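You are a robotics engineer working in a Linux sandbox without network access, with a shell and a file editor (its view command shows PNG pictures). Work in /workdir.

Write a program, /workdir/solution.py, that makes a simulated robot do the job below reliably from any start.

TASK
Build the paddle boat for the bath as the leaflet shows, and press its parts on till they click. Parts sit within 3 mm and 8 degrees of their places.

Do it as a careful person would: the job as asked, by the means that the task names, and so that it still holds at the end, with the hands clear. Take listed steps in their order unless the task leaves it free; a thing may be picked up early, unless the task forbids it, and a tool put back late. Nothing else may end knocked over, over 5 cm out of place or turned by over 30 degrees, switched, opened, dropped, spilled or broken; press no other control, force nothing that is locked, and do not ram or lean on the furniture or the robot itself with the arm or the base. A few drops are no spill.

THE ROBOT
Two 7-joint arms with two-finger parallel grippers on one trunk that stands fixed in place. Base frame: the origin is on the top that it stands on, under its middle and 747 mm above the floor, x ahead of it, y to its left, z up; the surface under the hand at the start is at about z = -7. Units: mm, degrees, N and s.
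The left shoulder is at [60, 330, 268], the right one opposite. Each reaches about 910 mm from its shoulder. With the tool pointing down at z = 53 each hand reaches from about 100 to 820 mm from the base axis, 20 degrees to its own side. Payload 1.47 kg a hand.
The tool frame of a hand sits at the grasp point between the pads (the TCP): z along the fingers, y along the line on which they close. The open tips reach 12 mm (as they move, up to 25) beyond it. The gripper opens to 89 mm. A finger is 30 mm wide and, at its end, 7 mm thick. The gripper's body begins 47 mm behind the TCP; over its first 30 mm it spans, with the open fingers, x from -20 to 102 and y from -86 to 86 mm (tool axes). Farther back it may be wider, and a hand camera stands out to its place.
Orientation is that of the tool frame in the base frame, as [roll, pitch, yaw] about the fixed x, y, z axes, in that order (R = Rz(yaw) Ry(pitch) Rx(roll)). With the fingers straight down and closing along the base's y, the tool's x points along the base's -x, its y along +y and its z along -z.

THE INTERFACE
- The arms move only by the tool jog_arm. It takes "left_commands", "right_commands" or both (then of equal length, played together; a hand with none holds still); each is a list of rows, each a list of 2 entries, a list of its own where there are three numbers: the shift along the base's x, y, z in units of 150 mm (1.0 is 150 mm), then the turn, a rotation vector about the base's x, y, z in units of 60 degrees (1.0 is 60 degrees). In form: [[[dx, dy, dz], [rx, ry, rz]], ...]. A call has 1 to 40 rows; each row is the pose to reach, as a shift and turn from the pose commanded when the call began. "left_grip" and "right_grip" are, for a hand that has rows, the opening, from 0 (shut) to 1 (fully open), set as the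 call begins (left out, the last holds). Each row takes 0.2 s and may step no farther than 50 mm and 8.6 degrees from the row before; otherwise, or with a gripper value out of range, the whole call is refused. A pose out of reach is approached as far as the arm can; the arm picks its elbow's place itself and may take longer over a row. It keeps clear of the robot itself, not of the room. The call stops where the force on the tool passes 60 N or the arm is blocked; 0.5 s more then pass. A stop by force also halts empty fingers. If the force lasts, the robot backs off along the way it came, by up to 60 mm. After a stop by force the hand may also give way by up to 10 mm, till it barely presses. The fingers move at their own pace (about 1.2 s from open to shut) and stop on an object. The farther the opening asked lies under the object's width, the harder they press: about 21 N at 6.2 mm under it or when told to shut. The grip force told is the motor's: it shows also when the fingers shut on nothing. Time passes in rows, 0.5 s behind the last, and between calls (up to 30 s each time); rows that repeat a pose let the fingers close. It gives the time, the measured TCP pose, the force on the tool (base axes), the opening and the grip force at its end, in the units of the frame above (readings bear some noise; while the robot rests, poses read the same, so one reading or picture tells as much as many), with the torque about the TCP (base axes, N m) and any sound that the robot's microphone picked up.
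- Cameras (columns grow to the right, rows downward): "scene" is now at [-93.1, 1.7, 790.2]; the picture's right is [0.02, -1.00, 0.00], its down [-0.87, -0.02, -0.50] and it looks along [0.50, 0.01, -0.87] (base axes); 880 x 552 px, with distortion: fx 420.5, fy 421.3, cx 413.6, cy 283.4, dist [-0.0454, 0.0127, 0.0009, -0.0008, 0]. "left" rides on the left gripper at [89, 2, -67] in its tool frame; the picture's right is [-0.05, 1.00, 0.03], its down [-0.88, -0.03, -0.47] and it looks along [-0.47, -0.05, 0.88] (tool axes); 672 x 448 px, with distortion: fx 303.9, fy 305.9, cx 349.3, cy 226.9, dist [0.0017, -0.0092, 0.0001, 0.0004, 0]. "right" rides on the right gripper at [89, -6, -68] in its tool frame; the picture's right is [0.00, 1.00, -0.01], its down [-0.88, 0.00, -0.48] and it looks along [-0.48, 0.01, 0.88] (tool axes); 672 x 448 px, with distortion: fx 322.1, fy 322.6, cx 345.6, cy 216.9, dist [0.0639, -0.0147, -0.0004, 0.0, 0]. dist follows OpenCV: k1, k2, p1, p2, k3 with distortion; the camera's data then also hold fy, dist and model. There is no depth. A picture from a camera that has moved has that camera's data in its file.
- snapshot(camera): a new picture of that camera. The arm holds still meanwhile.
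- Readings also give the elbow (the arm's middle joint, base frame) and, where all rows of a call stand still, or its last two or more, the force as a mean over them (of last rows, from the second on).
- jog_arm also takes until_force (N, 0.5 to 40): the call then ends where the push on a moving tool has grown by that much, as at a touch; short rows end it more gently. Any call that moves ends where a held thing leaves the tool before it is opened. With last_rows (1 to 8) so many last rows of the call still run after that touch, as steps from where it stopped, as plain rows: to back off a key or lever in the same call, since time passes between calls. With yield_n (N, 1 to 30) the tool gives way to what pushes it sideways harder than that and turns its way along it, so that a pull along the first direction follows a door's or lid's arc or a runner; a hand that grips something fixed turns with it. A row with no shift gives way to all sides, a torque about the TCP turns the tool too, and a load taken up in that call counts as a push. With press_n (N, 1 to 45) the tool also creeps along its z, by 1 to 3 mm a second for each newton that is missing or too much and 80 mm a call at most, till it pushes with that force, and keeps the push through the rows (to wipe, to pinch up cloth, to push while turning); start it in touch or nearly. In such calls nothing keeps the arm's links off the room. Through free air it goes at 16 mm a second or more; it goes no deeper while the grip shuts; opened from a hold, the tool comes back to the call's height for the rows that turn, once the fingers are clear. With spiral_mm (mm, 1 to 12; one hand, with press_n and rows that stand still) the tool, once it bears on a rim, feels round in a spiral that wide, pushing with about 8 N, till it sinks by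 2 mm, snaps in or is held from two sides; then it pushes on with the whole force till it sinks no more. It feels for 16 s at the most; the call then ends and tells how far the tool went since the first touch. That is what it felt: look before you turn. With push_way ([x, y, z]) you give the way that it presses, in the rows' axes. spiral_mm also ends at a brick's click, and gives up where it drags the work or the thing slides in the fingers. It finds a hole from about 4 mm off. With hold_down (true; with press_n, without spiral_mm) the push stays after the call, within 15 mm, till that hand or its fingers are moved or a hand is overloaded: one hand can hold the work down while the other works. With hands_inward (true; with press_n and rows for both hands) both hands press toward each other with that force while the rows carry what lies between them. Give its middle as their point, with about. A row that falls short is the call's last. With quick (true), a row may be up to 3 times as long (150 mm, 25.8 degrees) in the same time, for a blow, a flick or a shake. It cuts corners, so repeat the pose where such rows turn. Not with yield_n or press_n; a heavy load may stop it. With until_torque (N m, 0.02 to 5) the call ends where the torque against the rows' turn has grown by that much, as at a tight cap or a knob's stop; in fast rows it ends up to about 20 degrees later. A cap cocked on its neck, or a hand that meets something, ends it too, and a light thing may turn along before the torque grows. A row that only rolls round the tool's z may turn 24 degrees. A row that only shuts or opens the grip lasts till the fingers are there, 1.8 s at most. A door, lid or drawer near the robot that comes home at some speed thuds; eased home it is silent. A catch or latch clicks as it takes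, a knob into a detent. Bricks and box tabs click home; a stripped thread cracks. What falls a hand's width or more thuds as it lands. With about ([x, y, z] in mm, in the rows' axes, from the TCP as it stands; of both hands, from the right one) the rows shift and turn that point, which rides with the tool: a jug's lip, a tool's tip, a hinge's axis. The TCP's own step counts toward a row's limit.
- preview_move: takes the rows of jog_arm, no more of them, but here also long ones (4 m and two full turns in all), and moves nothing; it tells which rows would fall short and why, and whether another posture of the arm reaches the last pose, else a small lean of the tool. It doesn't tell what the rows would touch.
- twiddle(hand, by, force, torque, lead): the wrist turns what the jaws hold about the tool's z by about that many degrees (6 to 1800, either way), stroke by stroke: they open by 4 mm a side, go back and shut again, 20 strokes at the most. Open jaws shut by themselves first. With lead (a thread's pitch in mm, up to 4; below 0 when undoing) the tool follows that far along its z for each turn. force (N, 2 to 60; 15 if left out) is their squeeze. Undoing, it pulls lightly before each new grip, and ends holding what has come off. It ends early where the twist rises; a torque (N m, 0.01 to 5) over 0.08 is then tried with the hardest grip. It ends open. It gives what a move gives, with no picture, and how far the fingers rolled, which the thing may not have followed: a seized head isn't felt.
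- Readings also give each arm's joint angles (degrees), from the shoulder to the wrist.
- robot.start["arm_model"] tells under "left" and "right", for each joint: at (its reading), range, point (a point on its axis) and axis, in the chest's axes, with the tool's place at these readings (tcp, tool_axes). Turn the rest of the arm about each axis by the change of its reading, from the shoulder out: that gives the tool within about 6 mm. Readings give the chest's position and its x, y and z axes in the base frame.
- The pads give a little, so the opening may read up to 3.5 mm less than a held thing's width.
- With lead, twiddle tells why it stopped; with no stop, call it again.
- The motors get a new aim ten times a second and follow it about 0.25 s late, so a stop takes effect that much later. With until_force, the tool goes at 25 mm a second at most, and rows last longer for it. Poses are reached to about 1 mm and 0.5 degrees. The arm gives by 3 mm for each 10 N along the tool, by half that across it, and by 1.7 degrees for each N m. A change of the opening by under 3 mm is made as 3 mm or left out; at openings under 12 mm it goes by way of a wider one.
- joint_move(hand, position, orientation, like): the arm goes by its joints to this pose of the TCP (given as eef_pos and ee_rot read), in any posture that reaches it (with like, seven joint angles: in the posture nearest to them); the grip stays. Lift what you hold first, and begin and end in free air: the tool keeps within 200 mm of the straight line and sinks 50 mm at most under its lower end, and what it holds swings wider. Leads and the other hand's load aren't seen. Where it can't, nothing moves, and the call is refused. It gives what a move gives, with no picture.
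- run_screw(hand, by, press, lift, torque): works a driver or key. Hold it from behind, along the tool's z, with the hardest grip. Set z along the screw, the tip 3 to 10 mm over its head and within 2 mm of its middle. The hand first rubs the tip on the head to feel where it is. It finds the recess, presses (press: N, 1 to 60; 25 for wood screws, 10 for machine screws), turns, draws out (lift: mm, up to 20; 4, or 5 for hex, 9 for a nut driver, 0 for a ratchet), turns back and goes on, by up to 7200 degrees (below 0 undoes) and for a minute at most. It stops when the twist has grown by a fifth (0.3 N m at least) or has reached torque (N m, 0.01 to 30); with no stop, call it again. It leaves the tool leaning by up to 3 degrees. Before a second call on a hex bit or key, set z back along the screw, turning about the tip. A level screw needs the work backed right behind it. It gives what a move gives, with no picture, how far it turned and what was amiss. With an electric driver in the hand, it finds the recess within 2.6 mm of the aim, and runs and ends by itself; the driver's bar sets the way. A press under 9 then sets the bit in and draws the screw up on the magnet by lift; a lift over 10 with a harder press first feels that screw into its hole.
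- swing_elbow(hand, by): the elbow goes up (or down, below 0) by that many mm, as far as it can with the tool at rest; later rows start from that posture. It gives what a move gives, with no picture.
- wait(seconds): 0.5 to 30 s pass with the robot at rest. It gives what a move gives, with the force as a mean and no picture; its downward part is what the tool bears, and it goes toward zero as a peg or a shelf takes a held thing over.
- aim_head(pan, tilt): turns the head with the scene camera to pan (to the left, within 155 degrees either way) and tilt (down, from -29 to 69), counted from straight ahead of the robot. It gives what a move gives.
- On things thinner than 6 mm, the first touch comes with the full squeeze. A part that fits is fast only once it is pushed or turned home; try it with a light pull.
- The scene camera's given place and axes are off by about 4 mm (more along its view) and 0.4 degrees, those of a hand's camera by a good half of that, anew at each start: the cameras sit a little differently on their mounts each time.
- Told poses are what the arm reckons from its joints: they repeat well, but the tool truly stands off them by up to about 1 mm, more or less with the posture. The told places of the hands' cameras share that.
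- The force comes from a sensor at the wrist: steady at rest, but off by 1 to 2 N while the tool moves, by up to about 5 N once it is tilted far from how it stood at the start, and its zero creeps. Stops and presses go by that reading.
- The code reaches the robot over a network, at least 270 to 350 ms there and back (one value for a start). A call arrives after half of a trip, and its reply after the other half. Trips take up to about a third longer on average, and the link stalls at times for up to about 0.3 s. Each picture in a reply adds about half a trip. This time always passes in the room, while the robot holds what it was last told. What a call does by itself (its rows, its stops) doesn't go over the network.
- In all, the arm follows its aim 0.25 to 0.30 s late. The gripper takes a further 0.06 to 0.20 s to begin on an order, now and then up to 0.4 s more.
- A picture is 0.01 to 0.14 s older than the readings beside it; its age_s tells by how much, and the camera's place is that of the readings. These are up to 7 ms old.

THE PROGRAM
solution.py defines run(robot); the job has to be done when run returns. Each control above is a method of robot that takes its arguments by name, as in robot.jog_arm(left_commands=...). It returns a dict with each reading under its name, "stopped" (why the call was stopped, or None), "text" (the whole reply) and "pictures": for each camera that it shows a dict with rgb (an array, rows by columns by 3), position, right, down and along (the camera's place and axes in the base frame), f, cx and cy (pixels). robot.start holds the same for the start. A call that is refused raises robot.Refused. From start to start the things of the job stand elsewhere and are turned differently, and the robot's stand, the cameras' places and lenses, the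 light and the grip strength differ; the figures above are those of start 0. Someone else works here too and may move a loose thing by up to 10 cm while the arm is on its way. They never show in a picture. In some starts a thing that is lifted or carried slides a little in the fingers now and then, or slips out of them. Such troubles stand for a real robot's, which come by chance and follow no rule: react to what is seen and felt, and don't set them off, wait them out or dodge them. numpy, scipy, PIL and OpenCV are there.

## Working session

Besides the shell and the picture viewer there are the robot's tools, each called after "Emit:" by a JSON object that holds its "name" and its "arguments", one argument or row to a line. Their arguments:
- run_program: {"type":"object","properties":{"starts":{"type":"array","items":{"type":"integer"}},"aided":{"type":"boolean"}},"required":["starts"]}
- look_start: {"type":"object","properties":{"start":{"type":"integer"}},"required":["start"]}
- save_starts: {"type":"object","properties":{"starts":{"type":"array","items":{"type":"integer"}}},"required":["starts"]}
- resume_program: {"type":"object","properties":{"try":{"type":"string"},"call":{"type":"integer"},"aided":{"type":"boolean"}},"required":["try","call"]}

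Start 0 reads:
t: 0.0
left_eef_pos: [414.4, 205.8, 293.8]
left_ee_rot: [179.9, -0.1, -180.0]
left_wrist_force: [0.0, 0.0, 0.0]
left_ft_torque: [0.0, 0.0, 0.0]
left_gripper_width: 88.8
left_grip_force: 0.1
left_joint angles: [55.0, -23.5, -30.0, 125.7, -11.9, 75.4, -149.7]
left_elbow: [39.1, 407.0, 555.0]
right_eef_pos: [442.3, -134.9, 293.8]
right_ee_rot: [180.0, 0.0, 180.0]
right_wrist_force: [0.0, 0.0, 0.0]
right_ft_torque: [0.0, 0.0, 0.0]
right_gripper_width: 88.8
right_grip_force: 0.1
right_joint angles: [65.8, -11.9, -35.3, 116.3, -7.1, 73.6, -146.9]
right_elbow: [80.2, -358.9, 564.0]
chest position: [0.1, 0.1, 268.1]
chest axes: [[1.0, -0.0005, 0.0], [0.0005, 1.0, 0.0], [0.0, 0.0, 1.0]]
head pan, tilt: [1.4, 60.3]
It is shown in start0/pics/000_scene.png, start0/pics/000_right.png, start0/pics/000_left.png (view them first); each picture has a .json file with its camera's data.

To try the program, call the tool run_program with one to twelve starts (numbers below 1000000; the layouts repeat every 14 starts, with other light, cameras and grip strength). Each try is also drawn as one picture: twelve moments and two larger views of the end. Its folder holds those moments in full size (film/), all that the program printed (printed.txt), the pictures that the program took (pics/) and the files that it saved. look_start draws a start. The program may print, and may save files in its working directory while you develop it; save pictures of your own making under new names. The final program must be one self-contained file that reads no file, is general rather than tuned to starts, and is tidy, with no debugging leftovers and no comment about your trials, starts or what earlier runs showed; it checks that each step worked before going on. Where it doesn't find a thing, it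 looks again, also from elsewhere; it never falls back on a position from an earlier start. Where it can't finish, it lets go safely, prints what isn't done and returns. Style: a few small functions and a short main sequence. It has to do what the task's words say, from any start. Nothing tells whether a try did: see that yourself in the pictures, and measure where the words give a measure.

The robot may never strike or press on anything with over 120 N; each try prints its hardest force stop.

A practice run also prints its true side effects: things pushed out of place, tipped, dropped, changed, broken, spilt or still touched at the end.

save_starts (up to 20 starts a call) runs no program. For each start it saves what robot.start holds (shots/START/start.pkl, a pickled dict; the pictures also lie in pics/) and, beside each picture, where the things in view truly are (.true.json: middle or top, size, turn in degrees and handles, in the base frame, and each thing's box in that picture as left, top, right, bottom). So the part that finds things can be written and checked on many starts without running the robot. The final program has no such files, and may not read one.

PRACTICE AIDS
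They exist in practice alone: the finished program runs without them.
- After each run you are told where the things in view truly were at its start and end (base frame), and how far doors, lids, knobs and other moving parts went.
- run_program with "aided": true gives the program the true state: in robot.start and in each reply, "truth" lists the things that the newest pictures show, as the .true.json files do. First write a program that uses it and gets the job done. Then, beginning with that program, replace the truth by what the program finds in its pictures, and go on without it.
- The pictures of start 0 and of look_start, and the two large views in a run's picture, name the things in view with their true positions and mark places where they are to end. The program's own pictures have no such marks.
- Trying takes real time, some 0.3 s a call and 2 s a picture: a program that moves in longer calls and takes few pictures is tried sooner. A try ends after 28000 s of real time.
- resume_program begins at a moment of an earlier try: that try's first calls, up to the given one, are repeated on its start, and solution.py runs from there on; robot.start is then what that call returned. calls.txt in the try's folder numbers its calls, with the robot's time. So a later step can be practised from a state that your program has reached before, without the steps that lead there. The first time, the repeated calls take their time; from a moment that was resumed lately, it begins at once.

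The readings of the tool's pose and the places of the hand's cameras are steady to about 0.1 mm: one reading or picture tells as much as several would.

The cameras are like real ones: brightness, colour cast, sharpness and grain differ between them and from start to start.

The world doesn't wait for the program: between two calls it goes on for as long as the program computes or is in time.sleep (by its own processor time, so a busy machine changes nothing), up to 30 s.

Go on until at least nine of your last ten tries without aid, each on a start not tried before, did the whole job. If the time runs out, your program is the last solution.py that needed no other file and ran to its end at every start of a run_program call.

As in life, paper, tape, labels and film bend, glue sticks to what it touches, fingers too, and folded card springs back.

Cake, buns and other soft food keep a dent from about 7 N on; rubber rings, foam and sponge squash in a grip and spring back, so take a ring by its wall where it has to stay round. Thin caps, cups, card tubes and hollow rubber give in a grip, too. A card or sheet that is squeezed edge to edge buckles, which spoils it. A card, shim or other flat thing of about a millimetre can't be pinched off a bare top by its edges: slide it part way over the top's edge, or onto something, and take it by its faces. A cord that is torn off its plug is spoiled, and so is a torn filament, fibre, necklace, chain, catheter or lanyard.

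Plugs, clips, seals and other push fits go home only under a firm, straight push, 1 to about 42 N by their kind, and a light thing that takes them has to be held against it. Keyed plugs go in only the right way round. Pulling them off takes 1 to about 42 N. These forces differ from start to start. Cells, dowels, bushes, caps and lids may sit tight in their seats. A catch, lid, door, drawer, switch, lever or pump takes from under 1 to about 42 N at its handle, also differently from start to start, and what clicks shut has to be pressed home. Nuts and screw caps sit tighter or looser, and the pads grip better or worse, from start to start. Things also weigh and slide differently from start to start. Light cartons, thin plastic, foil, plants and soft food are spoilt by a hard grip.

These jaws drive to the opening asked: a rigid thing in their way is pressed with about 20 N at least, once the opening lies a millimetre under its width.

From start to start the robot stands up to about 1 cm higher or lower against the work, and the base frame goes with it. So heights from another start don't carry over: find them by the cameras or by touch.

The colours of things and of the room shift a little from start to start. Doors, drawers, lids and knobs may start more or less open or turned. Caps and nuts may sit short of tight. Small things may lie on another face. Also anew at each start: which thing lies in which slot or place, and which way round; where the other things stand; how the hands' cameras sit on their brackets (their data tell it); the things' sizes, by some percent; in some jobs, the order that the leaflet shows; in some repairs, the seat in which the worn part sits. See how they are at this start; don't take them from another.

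```bash
cd /workdir; ls -laR . | head -50; cat start0/pics/*.json
```

```text
.:
total 16
drwxr-xr-x  4 agent agent 4096 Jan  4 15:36 .
drwxr-xr-x 22 root  root  4096 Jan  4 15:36 ..
drwxr-xr-x  2 agent agent 4096 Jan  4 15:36 pics
drwxr-xr-x  3 agent agent 4096 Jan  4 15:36 start0

./pics:
total 8
drwxr-xr-x 2 agent agent 4096 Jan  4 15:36 .
drwxr-xr-x 4 agent agent 4096 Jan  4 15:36 ..

./start0:
total 12
drwxr-xr-x 3 agent agent 4096 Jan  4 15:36 .
drwxr-xr-x 4 agent agent 4096 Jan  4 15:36 ..
drwxr-xr-x 2 agent agent 4096 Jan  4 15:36 pics

./start0/pics:
total 1500
drwxr-xr-x 2 agent agent   4096 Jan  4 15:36 .
drwxr-xr-x 3 agent agent   4096 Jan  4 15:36 ..
-rw-r--r-- 1 agent agent    274 Jan  1  1970 000_left.json
-rw-r--r-- 1 agent agent 458531 Jan  1  1970 000_left.png
-rw-r--r-- 1 agent agent    269 Jan  1  1970 000_right.json
-rw-r--r-- 1 agent agent 383126 Jan  1  1970 000_right.png
-rw-r--r-- 1 agent agent    271 Jan  1  1970 000_scene.json
-rw-r--r-- 1 agent agent 671252 Jan  1  1970 000_scene.png
{"position": [324.6, 206.6, 361.0], "right": [0.0469, 0.9985, -0.0309], "down": [0.8835, -0.0271, 0.4676], "along": [0.466, -0.0492, -0.8834], "f": 303.9, "cx": 349.3, "cy": 226.9, "fy": 305.9, "dist": [0.0017, -0.0092, 0.0001, 0.0004, 0], "model": "radial", "age_s": 0.035}{"position": [352.6, -141.6, 362.9], "right": [-0.0015, 1.0, 0.008], "down": [0.8793, -0.0025, 0.4762], "along": [0.4762, 0.0078, -0.8793], "f": 322.1, "cx": 345.6, "cy": 216.9, "fy": 322.6, "dist": [0.0639, -0.0147, -0.0004, 0.0, 0], "model": "radial", "age_s": 0.035}{"position": [-93.1, 1.7, 790.2], "right": [0.0248, -0.9997, 0.0], "down": [-0.8681, -0.0215, -0.496], "along": [0.4958, 0.0123, -0.8683], "f": 420.5, "cx": 413.6, "cy": 283.4, "fy": 421.3, "dist": [-0.0454, 0.0127, 0.0009, -0.0008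, 0], "model": "radial", "age_s": 0.029}
```

View /workdir/start0/pics/000_scene.png

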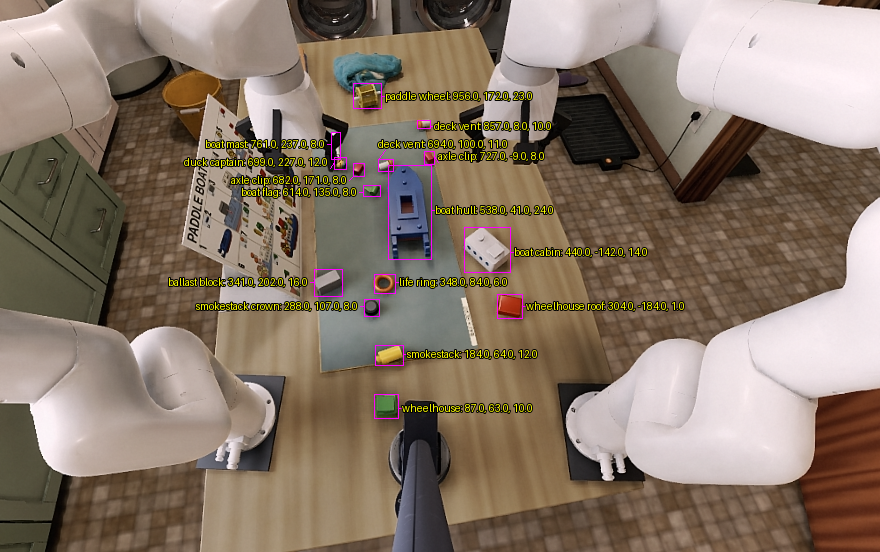

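View /workdir/start0/pics/000_right.png

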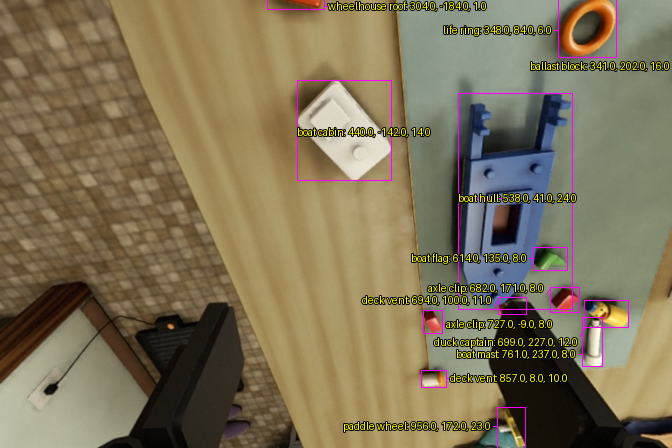

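View /workdir/start0/pics/000_left.png

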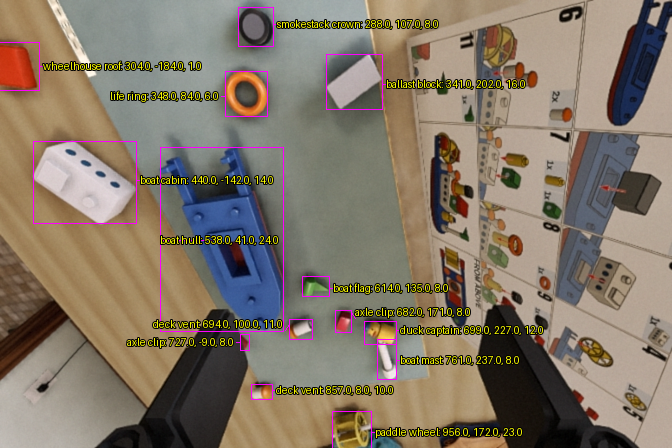

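Emit:
{"name": "save_starts", "arguments": {
  "starts": [0,1,2,3,4,5,6,7,8,9,10,11,12,13,14,15,16,17,18,19]
}}

```text
shots/0: start.pkl, pics/000_scene.true.json, pics/000_right.true.json, pics/000_left.true.json
shots/1: start.pkl, pics/000_scene.true.json, pics/000_right.true.json, pics/000_left.true.json
shots/2: start.pkl, pics/000_scene.true.json, pics/000_right.true.json, pics/000_left.true.json
shots/3: start.pkl, pics/000_scene.true.json, pics/000_right.true.json, pics/000_left.true.json
shots/4: start.pkl, pics/000_scene.true.json, pics/000_right.true.json, pics/000_left.true.json
shots/5: start.pkl, pics/000_scene.true.json, pics/000_right.true.json, pics/000_left.true.json
shots/6: start.pkl, pics/000_scene.true.json, pics/000_right.true.json, pics/000_left.true.json
shots/7: start.pkl, pics/000_scene.true.json, pics/000_right.true.json, pics/000_left.true.json
shots/8: start.pkl, pics/000_scene.true.json, pics/000_right.true.json, pics/000_left.true.json
start 9: the simulator could not run this start; take another
shots/10: start.pkl, pics/000_scene.true.json, pics/000_right.true.json, pics/000_left.true.json
shots/11: start.pkl, pics/000_scene.true.json, pics/000_right.true.json, pics/000_left.true.json
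shots/12: start.pkl, pics/000_scene.true.json, pics/000_right.true.json, pics/000_left.true.json
shots/13: start.pkl, pics/000_scene.true.json, pics/000_right.true.json, pics/000_left.true.json
start 14: the simulator could not run this start; take another
shots/15: start.pkl, pics/000_scene.true.json, pics/000_right.true.json, pics/000_left.true.json
shots/16: start.pkl, pics/000_scene.true.json, pics/000_right.true.json, pics/000_left.true.json
shots/17: start.pkl, pics/000_scene.true.json, pics/000_right.true.json, pics/000_left.true.json
shots/18: start.pkl, pics/000_scene.true.json, pics/000_right.true.json, pics/000_left.true.json
shots/19: start.pkl, pics/000_scene.true.json, pics/000_right.true.json, pics/000_left.true.json
```

```bash
cd /workdir; nproc; free -g; python3 -c "import cv2,scipy,numpy;print(cv2.__version__,scipy.__version__,numpy.__version__)"; python3 --version; pip list 2>/dev/null; which gcc g++ cc
```

```text
2
               total        used        free      shared  buff/cache   available
Mem:               3           0           3           0           0           3
Swap:              0           0           0
4.12.0 1.16.1 2.3.5
Python 3.13.15which: no gcc in (/usr/local/sbin:/usr/local/bin:/usr/sbin:/usr/bin:/sbin:/bin)
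which: no g++ in (/usr/local/sbin:/usr/local/bin:/usr/sbin:/usr/bin:/sbin:/bin)
which: no cc in (/usr/local/sbin:/usr/local/bin:/usr/sbin:/usr/bin:/sbin:/bin)
```

```bash
cd /workdir; ls shots/0 shots/0/pics; cat shots/0/pics/000_scene.true.json; echo; python3 -c "
import pickle
d=pickle.load(open('shots/0/start.pkl','rb'))
for k,v in d.items():
    if k!='pictures': print(k,':',v)
for k,v in d['pictures'].items(): print(k,{a:(b if a!='rgb' else b.shape) for a,b in v.items()})
"
```

```text
shots/0:
pics
start.pkl

shots/0/pics:
000_left.json
000_left.png
000_left.true.json
000_right.json
000_right.png
000_right.true.json
000_scene.json
000_scene.png
000_scene.true.json
{"time_s": 0.0, "things": [{"name": "boat hull", "centre": [538.0, 41.0, 24.0], "size": [266.0, 84.0, 49.0], "yaw": 6.0, "tilt": 0, "foot_top_z": [0.0, 48.0], "box": [388, 165, 431, 259]}, {"name": "ballast block", "centre": [341.0, 202.0, 16.0], "size": [51.0, 26.0, 33.0], "yaw": -59.0, "tilt": 0, "foot_top_z": [0.0, 32.0], "box": [314, 269, 342, 296]}, {"name": "paddle wheel", "centre": [956.0, 172.0, 23.0], "size": [58.0, 82.0, 58.0], "yaw": 23.0, "tilt": 180, "foot_top_z": [-6.0, 52.0], "box": [353, 83, 381, 108]}, {"name": "life ring", "centre": [348.0, 84.0, 6.0], "size": [44.0, 44.0, 13.0], "yaw": 77.0, "tilt": 0, "foot_top_z": [0.0, 12.0], "box": [374, 274, 395, 293]}, {"name": "boat cabin", "centre": [440.0, -142.0, 14.0], "size": [91.0, 56.0, 42.0], "yaw": -138.0, "tilt": 0, "foot_top_z": [-7.0, 35.0], "box": [464, 227, 510, 272]}, {"name": "axle clip", "centre": [682.0, 171.0, 8.0], "size": [28.0, 17.0, 16.0], "yaw": 159.0, "tilt": 0, "foot_top_z": [0.0, 16.0], "box": [353, 163, 364, 176]}, {"name": "axle clip", "centre": [727.0, -9.0, 8.0], "size": [28.0, 17.0, 16.0], "yaw": 28.0, "tilt": 0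, "foot_top_z": [0.0, 16.0], "box": [424, 151, 434, 164]}, {"name": "deck vent", "centre": [857.0, 8.0, 10.0], "size": [24.0, 24.0, 36.0], "yaw": -135.0, "tilt": 79, "foot_top_z": [-10.0, 30.0], "box": [417, 120, 430, 128]}, {"name": "deck vent", "centre": [694.0, 100.0, 11.0], "size": [24.0, 24.0, 36.0], "yaw": 111.0, "tilt": 83, "foot_top_z": [-4.0, 25.0], "box": [378, 159, 393, 171]}, {"name": "wheelhouse", "centre": [87.0, 63.0, 10.0], "size": [36.0, 40.0, 34.0], "yaw": -175.0, "tilt": 0, "foot_top_z": [-7.0, 27.0], "box": [374, 394, 398, 418]}, {"name": "smokestack", "centre": [184.0, 64.0, 12.0], "size": [25.0, 25.0, 50.0], "yaw": -68.0, "tilt": 90, "foot_top_z": [0.0, 25.0], "box": [375, 345, 403, 365]}, {"name": "wheelhouse roof", "centre": [304.0, -184.0, 1.0], "size": [42.0, 48.0, 15.0], "yaw": -11.0, "tilt": 0, "foot_top_z": [-7.0, 8.0], "box": [497, 294, 522, 318]}, {"name": "smokestack crown", "centre": [288.0, 107.0, 8.0], "size": [30.0, 30.0, 16.0], "yaw": -180.0, "tilt": 0, "foot_top_z": [0.0, 16.0], "box": [364, 299, 379, 316]}, {"name": "duck captain", "centre": [699.0, 227.0, 12.0], "size": [26.0, 26.0, 46.0], "yaw": -111.0, "tilt": 98, "foot_top_z": [-4.0, 29.0], "box": [334, 157, 346, 169]}, {"name": "boat mast", "centre": [761.0, 237.0, 8.0], "size": [22.0, 22.0, 84.0], "yaw": -167.0, "tilt": 95, "foot_top_z": [-6.0, 23.0], "box": [331, 132, 340, 159]}, {"name": "boat flag", "centre": [614.0, 135.0, 8.0], "size": [40.0, 17.0, 25.0], "yaw": -110.0, "tilt": 90, "foot_top_z": [0.0, 17.0], "box": [363, 185, 380, 196]}]}
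stopped : None
text : t: 0.0
left_eef_pos: [414.4, 205.8, 293.8]
left_ee_rot: [179.9, -0.1, -180.0]
left_wrist_force: [0.0, 0.0, 0.0]
left_ft_torque: [0.0, 0.0, 0.0]
left_gripper_width: 88.8
left_grip_force: 0.1
left_joint angles: [55.0, -23.5, -30.0, 125.7, -11.9, 75.4, -149.7]
left_elbow: [39.1, 407.0, 555.0]
right_eef_pos: [442.3, -134.9, 293.8]
right_ee_rot: [180.0, 0.0, 180.0]
right_wrist_force: [0.0, 0.0, 0.0]
right_ft_torque: [0.0, 0.0, 0.0]
right_gripper_width: 88.8
right_grip_force: 0.1
right_joint angles: [65.8, -11.9, -35.3, 116.3, -7.1, 73.6, -146.9]
right_elbow: [80.2, -358.9, 564.0]
chest position: [0.1, 0.1, 268.1]
chest axes: [[1.0, -0.0005, 0.0], [0.0005, 1.0, 0.0], [0.0, 0.0, 1.0]]
head pan, tilt: [1.4, 60.3]
t : 0.0
left_eef_pos : [414.4, 205.8, 293.8]
left_ee_rot : [179.9, -0.1, -180.0]
left_wrist_force : [0.0, 0.0, 0.0]
left_ft_torque : [0.0, 0.0, 0.0]
left_gripper_width : 88.8
left_grip_force : 0.1
left_joint angles : [55.0, -23.5, -30.0, 125.7, -11.9, 75.4, -149.7]
left_elbow : [39.1, 407.0, 555.0]
right_eef_pos : [442.3, -134.9, 293.8]
right_ee_rot : [180.0, 0.0, 180.0]
right_wrist_force : [0.0, 0.0, 0.0]
right_ft_torque : [0.0, 0.0, 0.0]
right_gripper_width : 88.8
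right_grip_force : 0.1
right_joint angles : [65.8, -11.9, -35.3, 116.3, -7.1, 73.6, -146.9]
right_elbow : [80.2, -358.9, 564.0]
chest position : [0.1, 0.1, 268.1]
chest axes : [[1.0, -0.0005, 0.0], [0.0005, 1.0, 0.0], [0.0, 0.0, 1.0]]
head pan, tilt : [1.4, 60.3]
arm_model : {'left': {'at': [55.02, -23.5, -29.96, 125.74, -11.87, 75.36, -149.71], 'range': [[-175.0, 175.0], [-116.0, 118.0], [-175.0, 175.0], [-3.0, 181.0], [-175.0, 175.0], [-95.0, 178.0], [-175.0, 175.0]], 'point': [[60.0, 330.0, 0.0], [60.0, 330.0, 0.0], [-7.0, 425.7, 268.7], [38.4, 406.6, 286.9], [349.3, 243.9, 272.8], [349.3, 243.9, 272.8], [414.7, 205.8, 175.6]], 'axis': [[0.0, 0.0, -1.0], [0.8193, 0.5733, 0.0], [0.2286, -0.3267, -0.9171], [0.4472, 0.872, -0.1992], [-0.8354, 0.4868, 0.2552], [0.5034, 0.8641, -0.0003], [0.0023, -0.001, 1.0]], 'slides': [False, False, False, False, False, False, False], 'tcp': [414.4, 205.9, 25.8], 'tool_axes': [[-1.0, -0.0011, 0.0023], [-0.0011, 1.0, 0.001], [-0.0023, 0.001, -1.0]]}, 'right': {'at': [65.84, -11.93, -35.34, 116.29, -7.13, 73.6, -146.89], 'range': [[-175.0, 175.0], [-116.0, 118.0], [-175.0, 175.0], [-3.0, 181.0], [-175.0, 175.0], [-95.0, 178.0], [-175.0, 175.0]], 'point': [[60.0, -330.0, 0.0], [60.0, -330.0, 0.0], [35.2, -385.3, 286.7], [80.1, -359.5, 295.6], [378.7, -176.2, 272.7], [378.7, -176.2, 272.7], [442.4, -134.6, 175.7]], 'axis': [[0.0, 0.0, 1.0], [-0.9124, 0.4093, 0.0], [-0.0846, -0.1886, 0.9784], [-0.5126, 0.8503, 0.1196], [0.8036, 0.5241, -0.2822], [-0.5462, 0.8377, 0.0004], [-0.0001, 0.0005, -1.0]], 'slides': [False, False, False, False, False, False, False], 'tcp': [442.4, -134.6, 25.9], 'tool_axes': [[-1.0, 0.0, 0.0001], [0.0, 1.0, 0.0005], [-0.0001, 0.0005, -1.0]]}}
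scene {'position': array([-93.1,   1.7, 790.2]), 'right': array([ 0.0248, -0.9997,  0.    ]), 'down': array([-0.8681, -0.0215, -0.496 ]), 'along': array([ 0.4958,  0.0123, -0.8683]), 'f': 420.5, 'cx': 413.6, 'cy': 283.4, 'fy': 421.3, 'dist': array([-0.0454,  0.0127,  0.0009, -0.0008,  0.    ]), 'model': 'radial', 'age_s': 0.029, 'rgb': (552, 880, 3)}
right {'position': array([ 352.6, -141.6,  362.9]), 'right': array([-0.0015,  1.    ,  0.008 ]), 'down': array([ 0.8793, -0.0025,  0.4762]), 'along': array([ 0.4762,  0.0078, -0.8793]), 'f': 322.1, 'cx': 345.6, 'cy': 216.9, 'fy': 322.6, 'dist': array([ 0.0639, -0.0147, -0.0004,  0.    ,  0.    ]), 'model': 'radial', 'age_s': 0.035, 'rgb': (448, 672, 3)}
left {'position': array([324.6, 206.6, 361. ]), 'right': array([ 0.0469,  0.9985, -0.0309]), 'down': array([ 0.8835, -0.0271,  0.4676]), 'along': array([ 0.466 , -0.0492, -0.8834]), 'f': 303.9, 'cx': 349.3, 'cy': 226.9, 'fy': 305.9, 'dist': array([ 0.0017, -0.0092,  0.0001,  0.0004,  0.    ]), 'model': 'radial', 'age_s': 0.035, 'rgb': (448, 672, 3)}
```

```bash
cd /workdir; mkdir -p v; python3 -c "
import cv2,numpy as np,os
ids=[0,1,2,3,4,5,6,7,8,10,11,12,13,15,16,17,18,19]
for k in range(0,18,6):
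    ims=[cv2.imread(f'shots/{i}/pics/000_scene.png') for i in ids[k:k+6]]
    for im,i in zip(ims,ids[k:k+6]): cv2.putText(im,str(i),(10,40),0,1.2,(0,0,255),2)
    cv2.imwrite(f'v/m{k//6}.png',np.vstack([np.hstack(ims[j:j+2]) for j in (0,2,4)]))
"
```

```text
(no output)
```

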